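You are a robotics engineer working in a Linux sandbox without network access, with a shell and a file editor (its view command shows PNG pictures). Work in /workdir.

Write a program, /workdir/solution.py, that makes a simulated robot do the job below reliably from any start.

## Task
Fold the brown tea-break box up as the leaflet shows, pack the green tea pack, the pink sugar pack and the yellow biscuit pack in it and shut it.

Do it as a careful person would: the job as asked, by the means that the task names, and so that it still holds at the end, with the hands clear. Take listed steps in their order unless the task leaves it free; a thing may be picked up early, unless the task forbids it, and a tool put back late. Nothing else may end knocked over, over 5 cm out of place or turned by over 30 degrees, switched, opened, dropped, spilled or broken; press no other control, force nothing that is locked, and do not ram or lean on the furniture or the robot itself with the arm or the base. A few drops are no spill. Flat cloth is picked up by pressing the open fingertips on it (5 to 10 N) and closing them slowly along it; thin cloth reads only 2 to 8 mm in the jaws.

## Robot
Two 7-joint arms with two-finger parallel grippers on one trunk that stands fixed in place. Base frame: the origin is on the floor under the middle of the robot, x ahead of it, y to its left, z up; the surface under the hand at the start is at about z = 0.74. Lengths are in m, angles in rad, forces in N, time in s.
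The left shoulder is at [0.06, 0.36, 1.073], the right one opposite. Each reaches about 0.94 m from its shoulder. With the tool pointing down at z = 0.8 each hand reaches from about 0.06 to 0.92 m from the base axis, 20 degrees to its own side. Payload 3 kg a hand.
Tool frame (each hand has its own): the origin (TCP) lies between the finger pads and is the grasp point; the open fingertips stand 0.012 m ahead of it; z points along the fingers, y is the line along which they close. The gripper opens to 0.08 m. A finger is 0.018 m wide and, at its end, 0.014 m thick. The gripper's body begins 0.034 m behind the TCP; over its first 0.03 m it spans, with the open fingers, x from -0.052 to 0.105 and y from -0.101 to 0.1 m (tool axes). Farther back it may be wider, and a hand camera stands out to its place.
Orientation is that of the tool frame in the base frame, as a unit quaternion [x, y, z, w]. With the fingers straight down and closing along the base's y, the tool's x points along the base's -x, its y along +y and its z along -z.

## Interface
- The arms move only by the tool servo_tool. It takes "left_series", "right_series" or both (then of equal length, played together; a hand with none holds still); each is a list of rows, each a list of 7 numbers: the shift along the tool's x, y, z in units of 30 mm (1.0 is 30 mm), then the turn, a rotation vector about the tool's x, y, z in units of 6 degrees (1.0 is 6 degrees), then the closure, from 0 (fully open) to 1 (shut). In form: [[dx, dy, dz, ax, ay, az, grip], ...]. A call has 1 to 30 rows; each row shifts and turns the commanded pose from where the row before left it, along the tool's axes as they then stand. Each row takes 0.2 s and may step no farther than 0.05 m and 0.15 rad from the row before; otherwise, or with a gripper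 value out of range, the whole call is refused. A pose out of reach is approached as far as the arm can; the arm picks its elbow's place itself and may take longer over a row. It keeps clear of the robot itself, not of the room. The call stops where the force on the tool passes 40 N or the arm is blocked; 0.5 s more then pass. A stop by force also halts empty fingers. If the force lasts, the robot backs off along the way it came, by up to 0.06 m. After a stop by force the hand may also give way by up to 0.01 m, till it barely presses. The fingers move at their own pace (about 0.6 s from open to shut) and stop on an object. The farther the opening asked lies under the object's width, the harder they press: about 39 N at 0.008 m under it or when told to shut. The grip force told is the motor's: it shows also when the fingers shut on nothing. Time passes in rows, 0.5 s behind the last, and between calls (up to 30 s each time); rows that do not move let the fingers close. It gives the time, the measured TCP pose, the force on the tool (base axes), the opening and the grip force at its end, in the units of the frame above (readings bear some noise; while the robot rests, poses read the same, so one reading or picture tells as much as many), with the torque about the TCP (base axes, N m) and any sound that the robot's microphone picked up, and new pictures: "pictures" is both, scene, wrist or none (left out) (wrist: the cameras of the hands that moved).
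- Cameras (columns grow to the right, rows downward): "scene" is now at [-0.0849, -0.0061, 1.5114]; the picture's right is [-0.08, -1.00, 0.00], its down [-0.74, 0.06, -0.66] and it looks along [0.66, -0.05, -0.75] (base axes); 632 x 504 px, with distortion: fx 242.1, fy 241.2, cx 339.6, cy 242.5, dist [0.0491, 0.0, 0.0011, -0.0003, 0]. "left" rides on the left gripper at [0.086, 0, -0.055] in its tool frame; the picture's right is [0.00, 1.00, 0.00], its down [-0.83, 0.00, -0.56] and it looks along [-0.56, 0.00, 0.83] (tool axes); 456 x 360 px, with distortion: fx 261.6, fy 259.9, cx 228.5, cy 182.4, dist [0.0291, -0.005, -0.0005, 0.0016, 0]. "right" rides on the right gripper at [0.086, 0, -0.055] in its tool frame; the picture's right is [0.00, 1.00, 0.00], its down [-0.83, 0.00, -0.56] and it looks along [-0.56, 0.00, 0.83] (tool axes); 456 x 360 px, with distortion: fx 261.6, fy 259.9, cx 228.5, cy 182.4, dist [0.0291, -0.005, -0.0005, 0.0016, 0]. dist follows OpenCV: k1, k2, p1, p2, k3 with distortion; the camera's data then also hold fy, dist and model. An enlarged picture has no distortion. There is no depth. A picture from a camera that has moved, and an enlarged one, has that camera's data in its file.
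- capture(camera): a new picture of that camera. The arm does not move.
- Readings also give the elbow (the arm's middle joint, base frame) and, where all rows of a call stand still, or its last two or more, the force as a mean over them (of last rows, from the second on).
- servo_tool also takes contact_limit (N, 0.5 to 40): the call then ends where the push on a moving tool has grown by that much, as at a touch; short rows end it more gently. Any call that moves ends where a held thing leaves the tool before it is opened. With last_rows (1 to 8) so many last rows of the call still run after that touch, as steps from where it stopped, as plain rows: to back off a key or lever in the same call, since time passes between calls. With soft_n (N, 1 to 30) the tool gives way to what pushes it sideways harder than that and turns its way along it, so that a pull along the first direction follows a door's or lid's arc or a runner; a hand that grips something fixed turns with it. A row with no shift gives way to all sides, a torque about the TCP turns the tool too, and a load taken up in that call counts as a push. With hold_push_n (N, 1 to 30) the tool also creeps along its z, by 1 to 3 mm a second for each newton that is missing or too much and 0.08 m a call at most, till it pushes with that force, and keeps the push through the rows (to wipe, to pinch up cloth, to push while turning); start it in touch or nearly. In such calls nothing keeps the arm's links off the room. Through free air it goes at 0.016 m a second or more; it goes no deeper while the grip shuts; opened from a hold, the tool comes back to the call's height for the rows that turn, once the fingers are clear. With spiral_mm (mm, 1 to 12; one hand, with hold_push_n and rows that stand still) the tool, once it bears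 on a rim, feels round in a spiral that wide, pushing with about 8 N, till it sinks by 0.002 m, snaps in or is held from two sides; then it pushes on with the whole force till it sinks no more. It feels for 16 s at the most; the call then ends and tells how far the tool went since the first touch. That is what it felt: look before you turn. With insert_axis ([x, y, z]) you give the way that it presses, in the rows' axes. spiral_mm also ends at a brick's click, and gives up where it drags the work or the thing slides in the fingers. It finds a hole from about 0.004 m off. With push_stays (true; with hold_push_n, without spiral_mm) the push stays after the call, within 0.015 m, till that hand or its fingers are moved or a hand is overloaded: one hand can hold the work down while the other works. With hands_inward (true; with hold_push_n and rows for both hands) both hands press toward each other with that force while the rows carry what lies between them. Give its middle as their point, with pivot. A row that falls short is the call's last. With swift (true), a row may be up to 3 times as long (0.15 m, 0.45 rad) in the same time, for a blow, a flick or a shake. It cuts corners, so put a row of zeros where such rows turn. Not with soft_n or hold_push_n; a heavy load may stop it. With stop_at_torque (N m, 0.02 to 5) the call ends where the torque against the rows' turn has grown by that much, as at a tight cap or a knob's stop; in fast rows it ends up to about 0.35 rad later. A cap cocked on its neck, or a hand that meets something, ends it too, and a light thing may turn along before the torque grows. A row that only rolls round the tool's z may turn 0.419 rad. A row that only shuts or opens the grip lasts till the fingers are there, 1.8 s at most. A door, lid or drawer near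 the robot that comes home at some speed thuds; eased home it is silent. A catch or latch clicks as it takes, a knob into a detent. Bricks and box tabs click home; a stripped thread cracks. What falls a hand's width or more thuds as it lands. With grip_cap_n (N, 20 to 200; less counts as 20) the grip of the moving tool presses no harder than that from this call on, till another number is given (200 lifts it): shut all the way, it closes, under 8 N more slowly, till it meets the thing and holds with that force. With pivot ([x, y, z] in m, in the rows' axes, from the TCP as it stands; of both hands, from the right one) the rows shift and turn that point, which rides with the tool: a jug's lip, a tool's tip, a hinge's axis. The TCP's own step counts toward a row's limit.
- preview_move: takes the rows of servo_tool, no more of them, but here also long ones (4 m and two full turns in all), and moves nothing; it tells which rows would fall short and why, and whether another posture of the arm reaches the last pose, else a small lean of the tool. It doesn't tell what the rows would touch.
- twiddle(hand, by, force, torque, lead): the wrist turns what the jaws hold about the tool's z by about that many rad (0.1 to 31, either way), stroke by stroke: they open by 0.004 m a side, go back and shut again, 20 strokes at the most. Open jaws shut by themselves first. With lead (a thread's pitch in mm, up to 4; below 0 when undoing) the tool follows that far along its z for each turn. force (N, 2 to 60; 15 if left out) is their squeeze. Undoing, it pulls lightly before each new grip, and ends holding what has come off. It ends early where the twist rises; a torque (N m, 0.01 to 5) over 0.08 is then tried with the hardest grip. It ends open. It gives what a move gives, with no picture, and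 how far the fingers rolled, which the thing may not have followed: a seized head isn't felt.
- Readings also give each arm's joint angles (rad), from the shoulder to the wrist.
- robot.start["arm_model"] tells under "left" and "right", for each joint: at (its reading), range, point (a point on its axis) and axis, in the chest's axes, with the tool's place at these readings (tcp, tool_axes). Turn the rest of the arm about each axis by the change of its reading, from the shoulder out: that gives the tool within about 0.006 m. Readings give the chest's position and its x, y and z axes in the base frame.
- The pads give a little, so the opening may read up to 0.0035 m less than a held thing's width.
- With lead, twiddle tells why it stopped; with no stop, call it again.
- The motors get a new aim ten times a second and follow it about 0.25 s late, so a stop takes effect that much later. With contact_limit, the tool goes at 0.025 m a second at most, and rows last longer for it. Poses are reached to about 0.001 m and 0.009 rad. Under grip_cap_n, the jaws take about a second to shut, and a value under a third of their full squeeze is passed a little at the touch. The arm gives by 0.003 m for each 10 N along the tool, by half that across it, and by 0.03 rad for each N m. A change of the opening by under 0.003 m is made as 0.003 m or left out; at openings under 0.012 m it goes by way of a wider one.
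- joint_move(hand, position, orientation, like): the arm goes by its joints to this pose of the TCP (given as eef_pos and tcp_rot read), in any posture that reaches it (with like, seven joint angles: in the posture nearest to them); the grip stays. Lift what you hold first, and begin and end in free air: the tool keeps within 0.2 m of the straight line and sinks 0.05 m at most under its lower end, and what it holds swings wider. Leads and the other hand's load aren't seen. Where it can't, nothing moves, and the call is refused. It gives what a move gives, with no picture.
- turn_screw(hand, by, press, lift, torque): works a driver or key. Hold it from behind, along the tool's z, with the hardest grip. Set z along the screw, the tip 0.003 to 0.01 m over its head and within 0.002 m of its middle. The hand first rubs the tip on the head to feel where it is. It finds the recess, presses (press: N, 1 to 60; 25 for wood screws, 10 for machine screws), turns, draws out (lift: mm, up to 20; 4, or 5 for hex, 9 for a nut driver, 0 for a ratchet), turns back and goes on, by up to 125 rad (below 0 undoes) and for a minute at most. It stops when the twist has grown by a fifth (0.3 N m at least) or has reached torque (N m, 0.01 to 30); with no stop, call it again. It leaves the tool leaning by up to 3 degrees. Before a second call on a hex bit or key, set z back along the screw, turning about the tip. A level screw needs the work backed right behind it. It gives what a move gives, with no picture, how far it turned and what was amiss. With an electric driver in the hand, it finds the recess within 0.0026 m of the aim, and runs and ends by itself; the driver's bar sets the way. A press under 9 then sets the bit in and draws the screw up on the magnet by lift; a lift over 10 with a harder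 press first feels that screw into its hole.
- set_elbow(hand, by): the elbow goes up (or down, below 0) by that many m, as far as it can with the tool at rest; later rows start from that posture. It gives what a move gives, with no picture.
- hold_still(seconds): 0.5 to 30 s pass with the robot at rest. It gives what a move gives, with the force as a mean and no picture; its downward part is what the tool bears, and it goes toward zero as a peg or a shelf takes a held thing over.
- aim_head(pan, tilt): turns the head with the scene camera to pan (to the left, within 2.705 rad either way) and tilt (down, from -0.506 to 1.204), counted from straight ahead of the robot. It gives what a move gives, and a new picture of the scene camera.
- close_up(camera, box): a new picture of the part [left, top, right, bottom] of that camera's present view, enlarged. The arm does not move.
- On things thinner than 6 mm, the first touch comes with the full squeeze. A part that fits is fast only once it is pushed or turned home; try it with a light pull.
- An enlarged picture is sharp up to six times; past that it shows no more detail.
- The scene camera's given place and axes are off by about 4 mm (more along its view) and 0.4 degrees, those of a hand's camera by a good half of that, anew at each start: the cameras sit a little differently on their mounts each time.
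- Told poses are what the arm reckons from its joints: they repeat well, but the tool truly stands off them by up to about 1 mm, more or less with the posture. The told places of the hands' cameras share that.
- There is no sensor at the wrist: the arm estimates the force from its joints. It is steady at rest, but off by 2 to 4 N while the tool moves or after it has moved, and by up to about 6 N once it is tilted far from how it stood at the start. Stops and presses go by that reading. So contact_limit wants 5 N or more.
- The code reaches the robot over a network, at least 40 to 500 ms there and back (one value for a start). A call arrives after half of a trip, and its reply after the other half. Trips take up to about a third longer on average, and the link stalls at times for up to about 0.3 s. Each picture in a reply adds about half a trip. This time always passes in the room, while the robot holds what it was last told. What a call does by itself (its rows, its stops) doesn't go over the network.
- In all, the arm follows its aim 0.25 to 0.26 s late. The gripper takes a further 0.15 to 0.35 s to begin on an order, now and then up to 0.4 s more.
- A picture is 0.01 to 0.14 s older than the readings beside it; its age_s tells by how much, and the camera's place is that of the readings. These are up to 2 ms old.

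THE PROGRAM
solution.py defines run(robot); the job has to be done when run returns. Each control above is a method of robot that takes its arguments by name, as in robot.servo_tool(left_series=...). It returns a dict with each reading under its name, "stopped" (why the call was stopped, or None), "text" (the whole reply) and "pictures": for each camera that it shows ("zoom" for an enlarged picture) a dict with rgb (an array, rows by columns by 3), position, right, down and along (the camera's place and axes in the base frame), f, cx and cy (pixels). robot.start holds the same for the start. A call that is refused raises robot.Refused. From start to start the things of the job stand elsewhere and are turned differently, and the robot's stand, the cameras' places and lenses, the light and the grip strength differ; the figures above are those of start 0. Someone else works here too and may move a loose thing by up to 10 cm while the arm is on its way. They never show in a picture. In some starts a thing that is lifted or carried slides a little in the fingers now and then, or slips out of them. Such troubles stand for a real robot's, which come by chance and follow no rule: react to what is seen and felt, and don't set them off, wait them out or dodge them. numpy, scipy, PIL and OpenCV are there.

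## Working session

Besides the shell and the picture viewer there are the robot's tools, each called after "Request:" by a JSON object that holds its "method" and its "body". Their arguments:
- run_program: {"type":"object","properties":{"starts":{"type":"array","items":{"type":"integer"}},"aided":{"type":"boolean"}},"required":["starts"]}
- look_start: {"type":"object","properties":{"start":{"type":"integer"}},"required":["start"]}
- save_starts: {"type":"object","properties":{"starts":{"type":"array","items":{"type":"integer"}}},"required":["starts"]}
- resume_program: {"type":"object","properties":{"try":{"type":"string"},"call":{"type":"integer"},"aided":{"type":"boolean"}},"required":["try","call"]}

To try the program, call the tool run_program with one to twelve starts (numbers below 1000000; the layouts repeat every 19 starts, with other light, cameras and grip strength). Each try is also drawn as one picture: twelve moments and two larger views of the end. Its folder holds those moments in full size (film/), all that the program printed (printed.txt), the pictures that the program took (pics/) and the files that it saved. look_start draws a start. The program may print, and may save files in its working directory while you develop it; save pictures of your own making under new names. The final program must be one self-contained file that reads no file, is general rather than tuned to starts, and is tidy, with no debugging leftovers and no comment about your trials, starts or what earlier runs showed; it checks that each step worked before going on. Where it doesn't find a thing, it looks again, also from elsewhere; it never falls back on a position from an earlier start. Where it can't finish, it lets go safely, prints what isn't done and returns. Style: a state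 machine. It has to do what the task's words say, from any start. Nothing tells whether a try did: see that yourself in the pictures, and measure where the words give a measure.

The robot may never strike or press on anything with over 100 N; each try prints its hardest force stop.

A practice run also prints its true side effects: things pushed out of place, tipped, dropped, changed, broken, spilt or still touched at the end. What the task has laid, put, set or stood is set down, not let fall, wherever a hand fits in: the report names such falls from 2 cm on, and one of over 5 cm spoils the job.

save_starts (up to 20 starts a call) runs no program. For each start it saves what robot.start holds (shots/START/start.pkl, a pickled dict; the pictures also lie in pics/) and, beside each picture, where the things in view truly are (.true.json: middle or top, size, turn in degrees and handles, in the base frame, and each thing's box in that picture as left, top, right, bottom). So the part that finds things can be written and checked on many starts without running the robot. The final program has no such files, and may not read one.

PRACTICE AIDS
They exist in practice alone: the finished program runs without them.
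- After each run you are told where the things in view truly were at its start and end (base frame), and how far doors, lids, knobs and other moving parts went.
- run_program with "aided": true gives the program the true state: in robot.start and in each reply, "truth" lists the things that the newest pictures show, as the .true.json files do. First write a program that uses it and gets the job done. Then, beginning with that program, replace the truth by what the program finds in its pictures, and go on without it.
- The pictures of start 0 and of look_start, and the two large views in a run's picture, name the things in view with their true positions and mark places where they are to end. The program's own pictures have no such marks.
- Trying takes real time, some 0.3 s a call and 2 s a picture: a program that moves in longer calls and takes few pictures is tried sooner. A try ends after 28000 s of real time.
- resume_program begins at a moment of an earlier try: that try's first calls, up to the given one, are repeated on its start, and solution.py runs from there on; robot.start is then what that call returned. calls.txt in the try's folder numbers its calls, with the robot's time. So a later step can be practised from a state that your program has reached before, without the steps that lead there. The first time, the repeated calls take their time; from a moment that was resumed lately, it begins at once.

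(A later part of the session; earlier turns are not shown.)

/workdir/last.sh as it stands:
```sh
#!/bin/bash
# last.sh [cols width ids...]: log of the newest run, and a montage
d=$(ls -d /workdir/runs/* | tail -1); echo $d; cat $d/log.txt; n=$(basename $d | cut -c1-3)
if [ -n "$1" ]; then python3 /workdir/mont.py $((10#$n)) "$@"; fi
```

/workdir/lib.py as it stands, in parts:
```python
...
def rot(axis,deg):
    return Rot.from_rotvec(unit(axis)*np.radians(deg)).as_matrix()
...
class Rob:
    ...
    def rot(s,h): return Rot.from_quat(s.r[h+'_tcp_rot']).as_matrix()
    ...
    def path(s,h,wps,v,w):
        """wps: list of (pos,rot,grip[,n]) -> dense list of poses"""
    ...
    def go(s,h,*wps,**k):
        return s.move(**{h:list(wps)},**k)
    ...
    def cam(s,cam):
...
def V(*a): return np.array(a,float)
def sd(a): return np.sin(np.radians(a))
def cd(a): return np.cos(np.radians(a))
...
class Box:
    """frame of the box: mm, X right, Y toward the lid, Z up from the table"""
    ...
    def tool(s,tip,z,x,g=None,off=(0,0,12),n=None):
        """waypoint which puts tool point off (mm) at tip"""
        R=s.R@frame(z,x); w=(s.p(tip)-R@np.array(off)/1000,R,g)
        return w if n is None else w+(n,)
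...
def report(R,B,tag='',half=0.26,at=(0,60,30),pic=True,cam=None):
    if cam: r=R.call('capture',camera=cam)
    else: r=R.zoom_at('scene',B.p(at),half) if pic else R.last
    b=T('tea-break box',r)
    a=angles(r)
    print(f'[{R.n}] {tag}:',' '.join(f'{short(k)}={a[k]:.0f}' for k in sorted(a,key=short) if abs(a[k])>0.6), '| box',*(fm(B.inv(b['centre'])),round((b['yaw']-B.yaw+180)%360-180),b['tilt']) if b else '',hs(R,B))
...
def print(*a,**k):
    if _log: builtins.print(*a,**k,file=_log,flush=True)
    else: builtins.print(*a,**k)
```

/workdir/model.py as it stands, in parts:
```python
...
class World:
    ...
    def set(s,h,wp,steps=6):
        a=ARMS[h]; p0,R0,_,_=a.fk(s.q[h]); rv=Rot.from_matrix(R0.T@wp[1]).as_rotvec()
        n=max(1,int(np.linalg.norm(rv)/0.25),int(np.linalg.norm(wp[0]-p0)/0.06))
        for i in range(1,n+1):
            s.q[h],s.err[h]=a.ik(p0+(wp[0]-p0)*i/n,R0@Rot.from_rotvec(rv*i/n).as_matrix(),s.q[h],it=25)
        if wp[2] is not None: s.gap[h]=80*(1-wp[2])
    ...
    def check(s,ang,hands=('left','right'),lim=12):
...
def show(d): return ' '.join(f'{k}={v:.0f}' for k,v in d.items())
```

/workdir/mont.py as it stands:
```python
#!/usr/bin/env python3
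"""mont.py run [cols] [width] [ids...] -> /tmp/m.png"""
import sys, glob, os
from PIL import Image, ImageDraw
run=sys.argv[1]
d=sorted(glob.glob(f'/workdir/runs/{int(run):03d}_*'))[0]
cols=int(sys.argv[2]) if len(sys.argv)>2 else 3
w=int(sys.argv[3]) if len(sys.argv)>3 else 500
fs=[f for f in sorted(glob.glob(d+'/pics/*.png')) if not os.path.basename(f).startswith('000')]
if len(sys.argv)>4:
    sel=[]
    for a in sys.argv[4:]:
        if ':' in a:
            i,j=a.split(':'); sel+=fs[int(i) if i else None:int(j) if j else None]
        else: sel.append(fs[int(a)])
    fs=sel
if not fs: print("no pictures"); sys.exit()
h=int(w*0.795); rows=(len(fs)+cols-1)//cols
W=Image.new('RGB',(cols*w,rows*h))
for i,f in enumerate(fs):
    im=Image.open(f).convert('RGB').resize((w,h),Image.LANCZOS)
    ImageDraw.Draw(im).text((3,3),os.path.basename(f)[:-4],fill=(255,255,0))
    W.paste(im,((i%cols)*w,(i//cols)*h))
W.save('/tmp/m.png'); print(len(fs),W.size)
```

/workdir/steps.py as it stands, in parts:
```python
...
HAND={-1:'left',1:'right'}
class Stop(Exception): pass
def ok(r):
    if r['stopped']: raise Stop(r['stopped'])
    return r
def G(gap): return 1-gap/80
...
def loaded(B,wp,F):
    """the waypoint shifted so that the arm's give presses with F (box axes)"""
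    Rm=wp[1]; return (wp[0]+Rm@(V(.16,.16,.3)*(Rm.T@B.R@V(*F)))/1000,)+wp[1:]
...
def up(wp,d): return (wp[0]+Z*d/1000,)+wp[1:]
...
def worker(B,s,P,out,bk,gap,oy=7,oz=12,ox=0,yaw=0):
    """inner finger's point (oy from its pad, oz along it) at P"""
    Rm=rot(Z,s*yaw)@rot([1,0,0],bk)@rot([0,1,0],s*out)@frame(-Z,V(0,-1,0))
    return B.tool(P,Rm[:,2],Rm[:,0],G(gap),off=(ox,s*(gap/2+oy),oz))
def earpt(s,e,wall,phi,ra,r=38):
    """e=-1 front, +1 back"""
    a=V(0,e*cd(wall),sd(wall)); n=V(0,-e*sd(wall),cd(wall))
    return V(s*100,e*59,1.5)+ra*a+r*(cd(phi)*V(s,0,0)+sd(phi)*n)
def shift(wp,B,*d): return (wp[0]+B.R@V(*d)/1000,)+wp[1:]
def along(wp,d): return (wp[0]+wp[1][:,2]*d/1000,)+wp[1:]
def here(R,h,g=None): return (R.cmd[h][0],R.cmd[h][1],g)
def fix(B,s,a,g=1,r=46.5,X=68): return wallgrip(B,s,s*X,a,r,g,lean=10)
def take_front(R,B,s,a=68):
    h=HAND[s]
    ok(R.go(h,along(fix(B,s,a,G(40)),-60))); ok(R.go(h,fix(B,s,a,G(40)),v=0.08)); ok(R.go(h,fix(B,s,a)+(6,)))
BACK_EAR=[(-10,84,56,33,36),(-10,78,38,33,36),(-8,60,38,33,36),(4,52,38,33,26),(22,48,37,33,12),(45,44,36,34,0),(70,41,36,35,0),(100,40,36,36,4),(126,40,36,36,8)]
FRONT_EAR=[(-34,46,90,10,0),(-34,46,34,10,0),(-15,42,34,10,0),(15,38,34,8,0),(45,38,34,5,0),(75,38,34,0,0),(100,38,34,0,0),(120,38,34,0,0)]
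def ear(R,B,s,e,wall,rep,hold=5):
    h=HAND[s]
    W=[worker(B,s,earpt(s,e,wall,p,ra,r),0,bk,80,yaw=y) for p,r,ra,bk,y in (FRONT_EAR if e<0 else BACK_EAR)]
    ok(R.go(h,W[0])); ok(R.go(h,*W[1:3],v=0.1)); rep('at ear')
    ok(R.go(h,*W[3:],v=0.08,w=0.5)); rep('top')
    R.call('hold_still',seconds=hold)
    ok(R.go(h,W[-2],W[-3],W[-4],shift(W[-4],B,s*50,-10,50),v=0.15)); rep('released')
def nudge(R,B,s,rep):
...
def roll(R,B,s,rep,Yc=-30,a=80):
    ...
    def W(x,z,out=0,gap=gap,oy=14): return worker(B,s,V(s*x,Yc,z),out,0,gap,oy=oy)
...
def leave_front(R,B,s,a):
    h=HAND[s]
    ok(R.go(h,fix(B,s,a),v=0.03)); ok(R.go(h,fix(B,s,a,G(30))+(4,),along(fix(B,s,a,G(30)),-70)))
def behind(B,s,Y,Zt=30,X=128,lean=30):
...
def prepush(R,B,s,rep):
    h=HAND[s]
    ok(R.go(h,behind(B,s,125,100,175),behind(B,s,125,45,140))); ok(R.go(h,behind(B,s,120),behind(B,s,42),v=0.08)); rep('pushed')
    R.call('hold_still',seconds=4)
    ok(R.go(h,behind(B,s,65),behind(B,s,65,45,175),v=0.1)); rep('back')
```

```bash
cd /workdir; cat > t.py <<'EOF'
from model import *
from steps import *
np.set_printoptions(precision=2)
s=1
for bx,by in ((.53,.05),(.55,0.03)):
  B=Box(bx,by,-90); W=World(B); W.set('left',fix(B,-1,88))
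  for p,r,ra,bk,y in [(100,40,36,36,4),(126,40,36,36,8),(136,44,36,36,10),(142,50,36,36,12)]:
    W.set('right',worker(B,s,earpt(s,1,90,p,ra,r),0,bk,80,yaw=y)); print(p,show(W.check(dict(F=88,B=88,L=3,rBe=p+8,rFe=88,rLw=6))),W.q['right'][5].round(2))
  for p,r,ra,bk,y in [(75,38,34,0,0),(100,38,34,0,0),(120,38,34,0,0),(130,40,34,0,0),(138,42,34,0,0)]:
    W.set('right',worker(B,s,earpt(s,-1,88,p,ra,r),0,bk,80,yaw=y)); print(p,show(W.check(dict(F=88,B=88,L=3,rFe=p+18,rLw=6))),W.q['right'][5].round(2))
EOF
python3 t.py; cat earsim.py | head -40
```

```text
100 l.tip-F=-1 l.flare-F=6 r.body-rFe=6 r.tip-rBe=-1 r.flare-rBe=5 r.flare-rFe=10 AA=116 r.j6=7 -0.45
126 l.tip-F=-1 l.flare-F=6 r.body-rFe=10 r.cw-rLw=10 r.tip-rBe=-1 r.flare-rBe=8 AA=113 r.j6=8 -0.44
136 l.tip-F=-1 l.flare-F=6 r.cw-rLw=6 r.tip-rBe=-1 r.flare-rBe=11 AA=111 r.j6=8 -0.43
142 l.tip-F=-1 l.flare-F=6 r.cw-rLw=5 r.tip-rBe=-1 AA=109 r.j6=9 -0.43
75 l.tip-F=-1 l.flare-F=6 r.tip-rFe=3 r.flare-rFe=-0 AA=118 0.4
100 l.tip-F=-1 l.flare-F=6 r.tip-rFe=-0 r.flare-rFe=-1 AA=104 0.41
120 l.tip-F=-1 l.flare-F=6 r.tip-rFe=-1 r.flare-rFe=-1 AA=94 0.41
130 l.tip-F=-1 l.flare-F=6 r.tip-rFe=-0 r.flare-rFe=-1 AA=88 0.42
138 l.tip-F=-1 l.flare-F=6 r.tip-rFe=0 r.flare-rFe=1 AA=83 0.42
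100 l.tip-F=-1 l.flare-F=6 r.body-rFe=6 r.tip-rBe=-1 r.flare-rBe=5 r.flare-rFe=10 AA=126 r.j6=7 -0.46
126 l.tip-F=-1 l.flare-F=6 r.body-rFe=10 r.cw-rLw=10 r.tip-rBe=-1 r.flare-rBe=8 AA=123 r.j6=7 -0.45
136 l.tip-F=-1 l.flare-F=6 r.cw-rLw=6 r.tip-rBe=-1 r.flare-rBe=11 AA=122 r.j6=8 -0.44
142 l.tip-F=-1 l.flare-F=6 r.cw-rLw=5 r.tip-rBe=-1 AA=120 r.j6=8 -0.44
75 l.tip-F=-1 l.flare-F=6 r.tip-rFe=3 r.flare-rFe=-0 AA=124 0.41
100 l.tip-F=-1 l.flare-F=6 r.tip-rFe=-0 r.flare-rFe=-1 AA=110 0.43
120 l.tip-F=-1 l.flare-F=6 r.tip-rFe=-1 r.flare-rFe=-1 AA=99 0.43
130 l.tip-F=-1 l.flare-F=6 r.tip-rFe=-0 r.flare-rFe=-1 AA=93 0.43
138 l.tip-F=-1 l.flare-F=6 r.tip-rFe=0 r.flare-rFe=1 AA=88 0.43
from model import *; from steps import *
B=Box(.53,0,-90); s=1
HP=hand_parts(80)
def cloud(wp,d=V(0,0,0)): return {k:((wp[0]+P@wp[1].T/1000)-B.o)@B.R*1000+d for k,P in HP.items()}
def dist(C,ang,n,keys=None):
    R,t=panel_frames(ang)[n]; return min((poly_dist((Q-t)@R,PAN[n][3]).min(),k) for k,Q in C.items() if not keys or k in keys)
def sim(path,Bw,d):
    e=-1; out=[]; W=[]
    for i,(a,b) in enumerate(zip(path,path[1:])):
        worst=(99,)
        for t in np.linspace(0,1,4)[1:]:
            wp=(a[0]+(b[0]-a[0])*t,a[1]@Rot.from_rotvec(Rot.from_matrix(a[1].T@b[1]).as_rotvec()*t).as_matrix())
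            C=cloud(wp,d); ang=dict(F=80,B=Bw,L=11,rFe=82,rLw=8)
            for de in (0,*[x*sg for x in range(2,60,2) for sg in (1,-1)]):
                if dist(C,dict(ang,rBe=e+de),'rBe',('tip','flare','body'))[0]>0.3: e+=de; break
            for n in ('L','rLw','F','rFe'): worst=min(worst,(*dist(C,ang,n),n))
            worst=min(worst,(C['cam'][:,2].min()-18,'cam','pack'))
        out.append(f'{e}:{worst[0]:.0f}'+(f'({worst[1]}-{worst[2]})' if worst[0]<6 else ''))
    return out
def mk(tab):
    return [worker(B,s,earpt(s,1,80,p,ra,r),0,bk,80,yaw=y) for p,r,ra,bk,y in tab]
```

```bash
cd /workdir; python3 - <<'EOF'
s=open('/workdir/steps.py').read()
s=s.replace("(100,40,36,36,4),(126,40,36,36,8)]","(100,40,36,36,4),(126,40,36,36,8),(139,46,36,36,10)]").replace("(100,38,34,0,0),(120,38,34,0,0)]","(100,38,34,0,0),(120,38,34,0,0),(131,40,34,0,0)]")
s=s.replace("ok(R.go(h,W[-2],W[-3],W[-4],shift(W[-4],B,s*50,-10,50),v=0.15))","ok(R.go(h,W[-2],W[-3],W[-4],W[-5],shift(W[-5],B,s*50,-10,50),v=0.15))")
s=s.replace("along(fix(B,s,a,G(30)),-70)))","along(fix(B,s,a,G(30)),-70),side(B,s)))")
s+='''def side(B,s,Y=-59): return B.tool(V(s*215,Y,115),V(-s*sd(15),0,-cd(15)),V(s,0,0),0)
def home(B,s): return B.tool(V(s*230,-40,115),-Z,V(0,-1,0),0)
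def drag(R,B,B2,s,a):
    h=HAND[s]
    ok(R.go(h,up(fix(B,s,a),1),up(fix(B2,s,a),1),v=0.08,w=0.3)); ok(R.go(h,loaded(B2,fix(B2,s,a),(0,0,-22)),v=0.015))
'''
open('/workdir/steps.py','w').write(s)
EOF
cat > solution.py <<'EOF'
import sys; sys.path.insert(0,'/workdir')
from steps import *
def run(robot):
    R=Rob(robot); R.cam('scene')
    B0=Box(.53,0.05,-90); B=Box(.53,-0.05,-90)
    R.cmd['left']=loaded(B0,fix(B0,-1,90),(0,0,-15))[:2]
    def rep(tag): report(R,B,tag,half=0.15,at=(-110,0,60))
    def no(tag): pass
    try:
        ok(R.go('right',up(here(R,'right'),80),home(B0,1),side(B0,1)))
        leave_front(R,B0,-1,90)
        take_front(R,B0,1,90); drag(R,B0,B,1,90); rep('swapped')
        ok(R.go('left',side(B,-1),side(B,-1,100)))
        prepush(R,B,-1,rep)
        ok(R.go('left',side(B,-1),home(B,-1)))
        ear(R,B,-1,-1,90,rep)
        ear(R,B,-1,1,90,rep)
        roll(R,B,-1,rep,a=90)
    except Stop: rep('stop')
EOF
```

```text
(no output)
```

Request:
{"method": "resume_program", "body": {"try": "051_start1", "call": 134, "aided": true}}

```text
start 1: the program ran to its end; ended at 253 s after 36 calls; force stops 1, the hardest at 40 N; side effects: tea mailer front is still touched; picture: runs/053_start1/film.png
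truly, at the start (base frame, m): brown tea-break box middle [0.456, 0.022, 0.741], turned -88.0 degrees; green tea pack middle [0.764, 0.262, 0.749], turned 165.0 degrees; brown tea-break box inside top [0.46, 0.022, 0.743], turned -88.0 degrees; pink sugar pack middle [0.527, -0.311, 0.748], turned -104.0 degrees; yellow biscuit pack middle [0.62, -0.225, 0.749], turned 92.0 degrees; brown tea-break box right lid wing middle [0.639, -0.088, 0.741], turned to 0.0 degrees (shut 90.0, open 0.0); brown tea-break box right inner wall middle [0.462, -0.182, 0.741], turned to 0.0 degrees (shut 90.0, open 0.0); brown tea-break box right back ear middle [0.549, -0.102, 0.741], turned to 0.0 degrees (shut 90.0, open 0.0); brown tea-break box left back ear middle [0.541, 0.15, 0.741], turned to 0.0 degrees (shut 90.0, open 0.0); brown tea-break box right wall top middle [0.461, -0.148, 0.741], turned to 0.0 degrees (shut 90.0, open 0.0); brown tea-break box left lid wing middle [0.633, 0.142, 0.741], turned to 0.0 degrees (shut 90.0, open 0.0); brown tea-break box left outer wall middle [0.452, 0.157, 0.741], turned to -0.0 degrees (shut 90.0, open 0.0); brown tea-break box left wall top middle [0.451, 0.191, 0.741], turned to 0.0 degrees (shut 90.0, open 0.0); brown tea-break box back wall middle [0.547, 0.024, 0.741], turned to -0.0 degrees (shut 90.0, open 0.0); brown tea-break box right outer wall middle [0.46, -0.113, 0.741], turned to -0.0 degrees (shut 90.0, open 0.0); brown tea-break box left inner wall middle [0.45, 0.226, 0.741], turned to 0.0 degrees (shut 90.0, open 0.0)
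truly, at the end (base frame, m): brown tea-break box middle [0.53, -0.05, 0.751], turned -90.0 degrees; green tea pack middle [0.764, 0.262, 0.749], turned 165.0 degrees; brown tea-break box inside top [0.534, -0.05, 0.752], turned -90.0 degrees; pink sugar pack middle [0.527, -0.311, 0.748], turned -104.0 degrees; brown tea-break box right inner wall middle [0.531, -0.146, 0.784], turned to 97.6 degrees (shut 90.0, open 0.0); brown tea-break box front wall middle [0.472, -0.05, 0.784], turned to 89.7 degrees (shut 90.0, open 0.0); brown tea-break box right wall top middle [0.533, -0.15, 0.815], turned to 81.7 degrees (shut 90.0, open 0.0); brown tea-break box right outer wall middle [0.531, -0.153, 0.783], turned to 89.6 degrees (shut 90.0, open 0.0); brown tea-break box left inner wall middle [0.528, 0.154, 0.751], turned to 0.1 degrees (shut 90.0, open 0.0); brown tea-break box right back ear middle [0.564, -0.15, 0.78], turned to 89.5 degrees (shut 90.0, open 0.0); brown tea-break box left wall top middle [0.528, 0.12, 0.751], turned to -0.2 degrees (shut 90.0, open 0.0); brown tea-break box back wall middle [0.59, -0.049, 0.781], turned to 90.2 degrees (shut 90.0, open 0.0); brown tea-break box left outer wall middle [0.529, 0.085, 0.751], turned to 0.4 degrees (shut 90.0, open 0.0); brown tea-break box lid middle [0.592, -0.049, 0.869], turned to 0.2 degrees (shut 90.0, open 0.0); brown tea-break box left front ear middle [0.497, 0.053, 0.782], turned to 83.3 degrees (shut 90.0, open 0.0); brown tea-break box left back ear middle [0.563, 0.052, 0.78], turned to 87.1 degrees (shut 90.0, open 0.0)
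truly, parts that move: brown tea-break box right lid wing turns from 90 (shut) to 0 (open) degrees: 0 at the start, 0 to 0 on the way, 0 at the end; brown tea-break box right inner wall turns from 90 (shut) to 0 (open) degrees: 0 at the start, 0 to 97.6 on the way, 97.6 at the end; brown tea-break box right back ear turns from 90 (shut) to 0 (open) degrees: 0 at the start, 0 to 89.5 on the way, 89.5 at the end; brown tea-break box left back ear turns from 90 (shut) to 0 (open) degrees: 0 at the start, -35.3 to 149.3 on the way, 87.1 at the end; brown tea-break box right wall top turns from 90 (shut) to 0 (open) degrees: 0 at the start, 0 to 81.7 on the way, 81.7 at the end; brown tea-break box left lid wing turns from 90 (shut) to 0 (open) degrees: 0 at the start, 0 to 0.2 on the way, 0.1 at the end; brown tea-break box left outer wall turns from 90 (shut) to 0 (open) degrees: -0 at the start, -0 to 0.6 on the way, 0.4 at the end; brown tea-break box left wall top turns from 90 (shut) to 0 (open) degrees: 0 at the start, -0.2 to 0 on the way, -0.2 at the end
```

```bash
cd /workdir; ./last.sh 4 400 | sed 's/rFe=90 rI=9[0-9] rO=90 rT=[0-9]* //'
```

```text
/workdir/runs/053_start1
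[9] swapped: B=88 F=90 rBe=90 | box (-1,1,2) 0 0 | l(-314.3,-60.5,109.4) F(2,-1,-1) g79.9 | r(65.9,-58.1,36.0) F(2,-4,15) g2.9 e-0.28
[13] pushed: B=90 F=90 lBe=42 rBe=90 | box (-2,-1,2) 1 0 | l(-128.1,95.4,24.8) F(0,1,-2) g79.6 | r(65.4,-58.4,35.8) F(3,-3,14) g2.9 e-0.28
[16] back: B=90 F=90 lBe=12 rBe=90 | box (-2,0,2) 1 0 | l(-175.1,117.4,40.0) F(2,-2,-0) g79.9 | r(65.2,-57.7,35.5) F(3,-2,14) g2.9 e-0.28
[20] at ear: B=90 F=90 lBe=12 rBe=90 | box (-2,1,2) 0 0 | l(-187.6,-70.9,29.4) F(-1,-2,-1) g79.9 | r(65.0,-57.7,35.3) F(1,-1,13) g2.9 e-0.28
[22] top: B=90 F=90 lFe=158 rBe=90 | box (-1,2,2) 0 0 | l(-120.3,-30.1,29.1) F(-2,-3,2) g79.9 | r(65.3,-57.7,35.1) F(2,-1,11) g2.9 e-0.28
[25] released: B=90 F=90 lBe=11 lFe=91 rBe=90 | box (-1,1,2) 0 0 | l(-223.9,-44.1,79.4) F(0,-3,1) g79.9 | r(65.1,-57.8,34.8) F(1,-2,11) g2.9 e-0.28
[28] at ear: B=90 F=90 lBe=11 rBe=90 | box (-1,1,2) 0 0 | l(-197.8,94.3,34.2) F(0,-2,-0) g79.9 | r(65.0,-57.9,34.7) F(-1,-1,11) g2.9 e-0.28
[30] top: B=90 F=89 lBe=148 lFe=91 rBe=90 | box (0,2,2) 0 0 | l(-111.9,35.0,31.1) F(-0,-1,-1) g79.9 | r(65.3,-57.7,34.6) F(1,-3,12) g2.9 e-0.28
[33] released: B=90 F=90 rBe=90 | box (-1,1,2) 0 0 | l(-228.3,17.1,81.8) F(0,-2,-2) g79.9 | r(64.9,-57.7,34.5) F(-0,-2,10) g2.9 e-0.28
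  STOPPED: stopped in row 3 (left hand): the force on the tool passed its limit at 40 N (the readings are from after the stop); the commanded pose is now the mea
[36] stop: B=90 F=90 rBe=90 | box (0,0,11) 0 2 | l(-278.3,-32.1,0.0) F(0,-1,-1) g42.1 | r(65.7,-58.4,46.3) F(1,-1,1) g2.9 e-0.28
11 (1600, 954)
```

```bash
cd /workdir; cat > solution.py <<'EOF'
import sys; sys.path.insert(0,'/workdir')
from steps import *
def run(robot):
    R=Rob(robot); R.cam('scene')
    B=Box(.53,-0.05,-90)
    R.cmd['right']=loaded(B,fix(B,1,90),(0,0,-22))[:2]
    def rep(tag): report(R,B,tag,half=0.15,at=(-110,0,60))
    try:
        roll(R,B,-1,rep,a=90)
    except Stop: rep('stop')
EOF
```

```text
(no output)
```

Request:
{"method": "resume_program", "body": {"try": "053_start1", "call": 167, "aided": true}}

```text
start 1: the program ran to its end; ended at 281 s after 31 calls; force stops 0; side effects: tea mailer front is still touched; picture: runs/054_start1/film.png
truly, at the start (base frame, m): brown tea-break box middle [0.456, 0.022, 0.741], turned -88.0 degrees; green tea pack middle [0.764, 0.262, 0.749], turned 165.0 degrees; brown tea-break box inside top [0.46, 0.022, 0.743], turned -88.0 degrees; pink sugar pack middle [0.527, -0.311, 0.748], turned -104.0 degrees; yellow biscuit pack middle [0.62, -0.225, 0.749], turned 92.0 degrees; brown tea-break box right lid wing middle [0.639, -0.088, 0.741], turned to 0.0 degrees (shut 90.0, open 0.0); brown tea-break box right inner wall middle [0.462, -0.182, 0.741], turned to 0.0 degrees (shut 90.0, open 0.0); brown tea-break box right back ear middle [0.549, -0.102, 0.741], turned to 0.0 degrees (shut 90.0, open 0.0); brown tea-break box left back ear middle [0.541, 0.15, 0.741], turned to 0.0 degrees (shut 90.0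, open 0.0); brown tea-break box right wall top middle [0.461, -0.148, 0.741], turned to 0.0 degrees (shut 90.0, open 0.0); brown tea-break box left lid wing middle [0.633, 0.142, 0.741], turned to 0.0 degrees (shut 90.0, open 0.0); brown tea-break box left outer wall middle [0.452, 0.157, 0.741], turned to -0.0 degrees (shut 90.0, open 0.0); brown tea-break box left wall top middle [0.451, 0.191, 0.741], turned to 0.0 degrees (shut 90.0, open 0.0); brown tea-break box back wall middle [0.547, 0.024, 0.741], turned to -0.0 degrees (shut 90.0, open 0.0); brown tea-break box right outer wall middle [0.46, -0.113, 0.741], turned to -0.0 degrees (shut 90.0, open 0.0); brown tea-break box left inner wall middle [0.45, 0.226, 0.741], turned to 0.0 degrees (shut 90.0, open 0.0)
truly, at the end (base frame, m): brown tea-break box middle [0.53, -0.05, 0.742], turned -90.0 degrees; green tea pack middle [0.764, 0.262, 0.749], turned 165.0 degrees; brown tea-break box inside top [0.534, -0.05, 0.743], turned -90.0 degrees; pink sugar pack middle [0.527, -0.311, 0.748], turned -104.0 degrees; brown tea-break box left wall top middle [0.529, 0.05, 0.805], turned to 80.9 degrees (shut 90.0, open 0.0); brown tea-break box right inner wall middle [0.53, -0.146, 0.774], turned to 97.6 degrees (shut 90.0, open 0.0); brown tea-break box front wall middle [0.471, -0.05, 0.773], turned to 89.8 degrees (shut 90.0, open 0.0); brown tea-break box left front ear middle [0.496, 0.05, 0.772], turned to 89.5 degrees (shut 90.0, open 0.0); brown tea-break box right outer wall middle [0.53, -0.153, 0.773], turned to 89.6 degrees (shut 90.0, open 0.0); brown tea-break box right wall top middle [0.53, -0.15, 0.805], turned to 81.7 degrees (shut 90.0, open 0.0); brown tea-break box left inner wall middle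 [0.529, 0.047, 0.775], turned to 98.3 degrees (shut 90.0, open 0.0); brown tea-break box left outer wall middle [0.529, 0.054, 0.773], turned to 89.6 degrees (shut 90.0, open 0.0); brown tea-break box left back ear middle [0.562, 0.05, 0.772], turned to 89.5 degrees (shut 90.0, open 0.0); brown tea-break box right back ear middle [0.563, -0.15, 0.772], turned to 89.5 degrees (shut 90.0, open 0.0); brown tea-break box lid middle [0.589, -0.049, 0.862], turned to 0.4 degrees (shut 90.0, open 0.0); brown tea-break box back wall middle [0.589, -0.049, 0.773], turned to 89.8 degrees (shut 90.0, open 0.0)
truly, parts that move: brown tea-break box right lid wing turns from 90 (shut) to 0 (open) degrees: 0 at the start, 0 to 0 on the way, 0 at the end; brown tea-break box right inner wall turns from 90 (shut) to 0 (open) degrees: 0 at the start, 0 to 97.6 on the way, 97.6 at the end; brown tea-break box right back ear turns from 90 (shut) to 0 (open) degrees: 0 at the start, 0 to 89.5 on the way, 89.5 at the end; brown tea-break box left back ear turns from 90 (shut) to 0 (open) degrees: 0 at the start, 0 to 89.5 on the way, 89.5 at the end; brown tea-break box right wall top turns from 90 (shut) to 0 (open) degrees: 0 at the start, 0 to 81.7 on the way, 81.7 at the end; brown tea-break box left lid wing turns from 90 (shut) to 0 (open) degrees: 0 at the start, 0 to 0.1 on the way, 0.1 at the end; brown tea-break box left outer wall turns from 90 (shut) to 0 (open) degrees: -0 at the start, -0 to 90.4 on the way, 89.6 at the end; brown tea-break box left wall top turns from 90 (shut) to 0 (open) degrees: 0 at the start, -0.2 to 98.1 on the way, 80.9 at the end
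```

```bash
cd /workdir; ./last.sh 4 400 | sed 's/rFe=90 rI=9[0-9] rO=90 rT=[0-9]* //'
```

```text
/workdir/runs/054_start1
[3] tilted: B=90 F=90 lFe=83 rBe=90 | box (0,0,22) 0 3 | l(-278.1,-30.2,4.2) F(1,-1,1) g42.1 | r(66.5,-57.2,58.1) F(1,-0,-0) g2.9 e-0.29
236.0/5.2
[6] down: B=90 F=90 lFe=83 lI=3 lO=4 lT=4 rBe=90 | box (1,-0,2) 0 0 | l(-269.3,-29.6,3.9) F(-4,-1,-0) g41.4 | r(67.5,-58.7,34.2) F(3,-3,7) g2.9 e-0.28
[8] lead: B=90 F=90 lFe=83 lI=15 lO=10 lT=31 rBe=90 | box (1,-0,2) 0 0 | l(-240.4,-29.9,56.2) F(-4,-1,-1) g41.8 | r(67.4,-58.5,34.1) F(2,-2,8) g2.9 e-0.28
[10] up: B=90 F=90 lBe=87 lFe=87 lI=14 lO=52 lT=46 rBe=90 | box (0,0,2) 1 0 | l(-159.7,-30.5,104.3) F(-3,-1,-1) g41.8 | r(66.5,-58.7,34.2) F(1,-2,9) g2.9 e-0.28
[12] F90: B=90 F=90 lBe=88 lFe=87 lI=14 lO=59 lT=47 rBe=90 | box (0,0,1) 0 0 | l(-144.7,-30.2,105.6) F(-2,-2,1) g41.8 | r(66.3,-58.9,34.2) F(0,-2,7) g2.9 e-0.28
[14] 135: B=90 F=90 lFe=88 lI=14 lO=75 lT=60 rBe=90 | box (0,0,2) 1 0 | l(-109.7,-30.3,94.8) F(-1,-1,2) g42.1 | r(66.2,-58.7,34.1) F(1,-2,6) g2.9 e-0.28
[16] a: B=90 F=90 lFe=90 lI=12 lO=90 lT=60 rBe=90 | box (0,0,2) 1 0 | l(-85.7,-30.3,83.8) F(-4,-2,1) g41.8 | r(66.1,-58.6,34.1) F(-0,-2,9) g2.9 e-0.28
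[18] 60: B=90 F=90 lFe=90 lI=13 lO=87 lT=90 rBe=90 | box (0,0,2) 0 0 | l(-86.8,-30.6,59.7) F(1,-1,3) g49.7 | r(66.0,-58.6,34.1) F(-0,0,5) g2.9 e-0.28
[20] 24: B=90 F=90 lFe=90 lI=42 lO=89 lT=98 rBe=90 | box (0,0,1) 0 0 | l(-86.5,-30.4,24.2) F(1,-3,3) g50.0 | r(66.0,-58.7,34.0) F(-1,-1,6) g2.9 e-0.28
[22] 0: B=90 F=90 lFe=90 lI=110 lO=90 lT=70 rBe=90 | box (0,0,2) 0 0 | l(-99.8,-29.6,26.2) F(2,-4,5) g9.0 | r(66.5,-58.6,33.9) F(-1,0,4) g2.9 e-0.28
[24] 18: B=90 F=90 lFe=90 lI=110 lO=90 lT=70 rBe=90 | box (0,0,1) 0 0 | l(-99.7,-29.6,26.1) F(-2,-8,18) g9.0 | r(66.4,-58.6,33.9) F(-2,0,5) g2.9 e-0.28
[26] 15: B=90 F=90 lFe=90 lI=108 lO=90 lT=72 rBe=90 | box (0,0,1) 0 0 | l(-99.6,-29.4,25.9) F(-2,-10,25) g9.0 | r(66.5,-58.7,33.9) F(-2,1,5) g2.9 e-0.28
  HEARD click, click
[28] 13: B=90 F=90 lFe=90 lI=100 lO=90 lT=81 rBe=90 | box (1,-0,1) 0 0 | l(-99.3,-29.3,24.4) F(-4,-10,27) g9.4 | r(66.5,-58.8,33.8) F(-2,1,5) g2.9 e-0.28
[31] open: B=90 F=90 lFe=90 lI=98 lO=90 lT=81 rBe=90 | box (0,0,2) 0 0 | l(-100.6,-30.2,89.4) F(1,-2,-1) g30.2 | r(66.2,-59.1,33.8) F(-1,1,6) g2.9 e-0.28
15 (1600, 1272)
```

```bash
cd /workdir
cat >> steps.py <<'EOF'
def apex(L): return V(0,59-114.5*sd(L),64.5+114.5*cd(L))
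def tuckgrip(B,s,L,beta,g=1,a=42,X=55,lean=8):
    d=V(0,-sd(beta),cd(beta)); Rh=rot([1,0,0],beta)
    return B.tool(apex(L)+a*d+V(s*X,0,0),Rh@V(-s*sd(lean),0,-cd(lean)),V(s,0,0),g,off=(0,0,0))
def wingpt(s,phi,r,Zt): return V(s*(92+r*cd(phi)),59-r*sd(phi),Zt)
WING_RAKE=[(-20,84,122,25,20),(-22,62,122,25,20),(-10,50,122,28,20),(20,46,122,32,10),(45,44,122,34,0),(70,41,122,35,0),(100,40,122,36,4),(126,40,122,36,8),(139,46,122,36,10)]
def wing_path(B,s): return [worker(B,s,wingpt(s,p,r,z),0,bk,80,yaw=y) for p,r,z,bk,y in WING_RAKE]
EOF
cat > t.py <<'EOF'
from model import *
from steps import *
np.set_printoptions(precision=2)
ER=dict(F=90,B=90,rO=90,rT=90,rI=90,lO=90,lT=90,lI=90,rFe=90,lFe=90,rBe=90,lBe=90)
for bx,by in ((.53,0),):
  B=Box(bx,by,-90); W=World(B); W.set('left',tuckgrip(B,-1,0,0))
  for wp,(p,*_) in zip(wing_path(B,1),WING_RAKE):
    W.set('right',wp); print(p,show(W.check(dict(ER,rLw=max(0,p+10)))),W.q['right'][5].round(2))
  W.set('right',home(B,1))
  for L,b in ((0,0),(-15,25),(-30,50),(-45,68),(-20,70),(12,72)):
    W.set('left',tuckgrip(B,-1,L,b)); print(L,b,show(W.check(dict(ER,rLw=88,lLw=88,L=L,Tuck=b-L))),W.q['left'].round(2))
EOF
python3 t.py
```

```text
-20 l.tip-Tuck=-1 l.flare-Tuck=6 r.body-rLw=7 AA=178 -0.01
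-22 l.tip-Tuck=-1 l.flare-Tuck=6 r.body-L=6 r.body-Tuck=11 r.body-rLw=3 r.flare-rLw=-1 AA=167 -0.01
-10 l.tip-Tuck=-1 l.flare-Tuck=6 r.body-rLw=10 r.tip-rLw=-1 r.flare-rLw=-1 AA=174 -0.12
20 l.tip-Tuck=-1 l.flare-Tuck=6 r.tip-rLw=-1 r.flare-rLw=-1 AA=167 -0.27
45 l.tip-Tuck=-1 l.flare-Tuck=6 r.tip-rLw=-1 r.flare-rLw=-1 AA=144 -0.28
70 l.tip-Tuck=-1 l.flare-Tuck=6 r.tip-rLw=-1 r.flare-rLw=-1 AA=141 -0.29
100 l.tip-Tuck=-1 l.flare-Tuck=6 r.tip-rLw=-1 r.flare-rLw=-1 AA=133 -0.32
126 l.tip-Tuck=-1 l.flare-Tuck=6 r.tip-rLw=-1 r.flare-rLw=3 AA=125 -0.32
139 l.tip-Tuck=-1 l.flare-Tuck=6 r.tip-rLw=-1 r.flare-rLw=6 AA=118 -0.31
0 0 l.tip-Tuck=-1 l.flare-Tuck=6 AA=146 [ 0.32  0.29  0.19  2.01  0.1   0.78 -1.14]
-15 25 l.tip-Tuck=-1 l.flare-Tuck=6 AA=152 [ 0.49  0.24 -0.    2.24 -0.35  0.21 -0.78]
-30 50 l.tip-Tuck=-1 l.flare-Tuck=6 AA=153 l.j6=4 [ 1.58  0.9  -1.28  2.25 -0.79 -0.5   0.1 ]
-45 68 l.body-Tuck=7 l.body-lO=6 l.body-lT=6 l.body-lI=7 l.body-lBe=11 l.body-lLw=-0 l.tip-Tuck=-1 l.tip-lLw=-0 l.flare-Tuck=1 l.flare-lLw=-1 AA=134 l.j6=1 l.IKERR=50 [ 1.64  1.3  -1.2   2.29 -0.02 -0.56 -0.21]
-20 70 l.body-Tuck=6 l.body-lLw=10 l.tip-Tuck=-0 l.tip-lLw=-1 l.flare-Tuck=-1 l.flare-lLw=-1 AA=158 l.j6=1 l.IKERR=54 [ 1.78  1.24 -1.22  2.44  0.06 -0.56 -0.29]
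12 72 l.body-Tuck=7 l.tip-Tuck=-1 l.flare-Tuck=0 AA=164 l.j6=1 l.IKERR=51 [ 2.01  1.29 -1.24  2.61  0.14 -0.56 -0.23]
```

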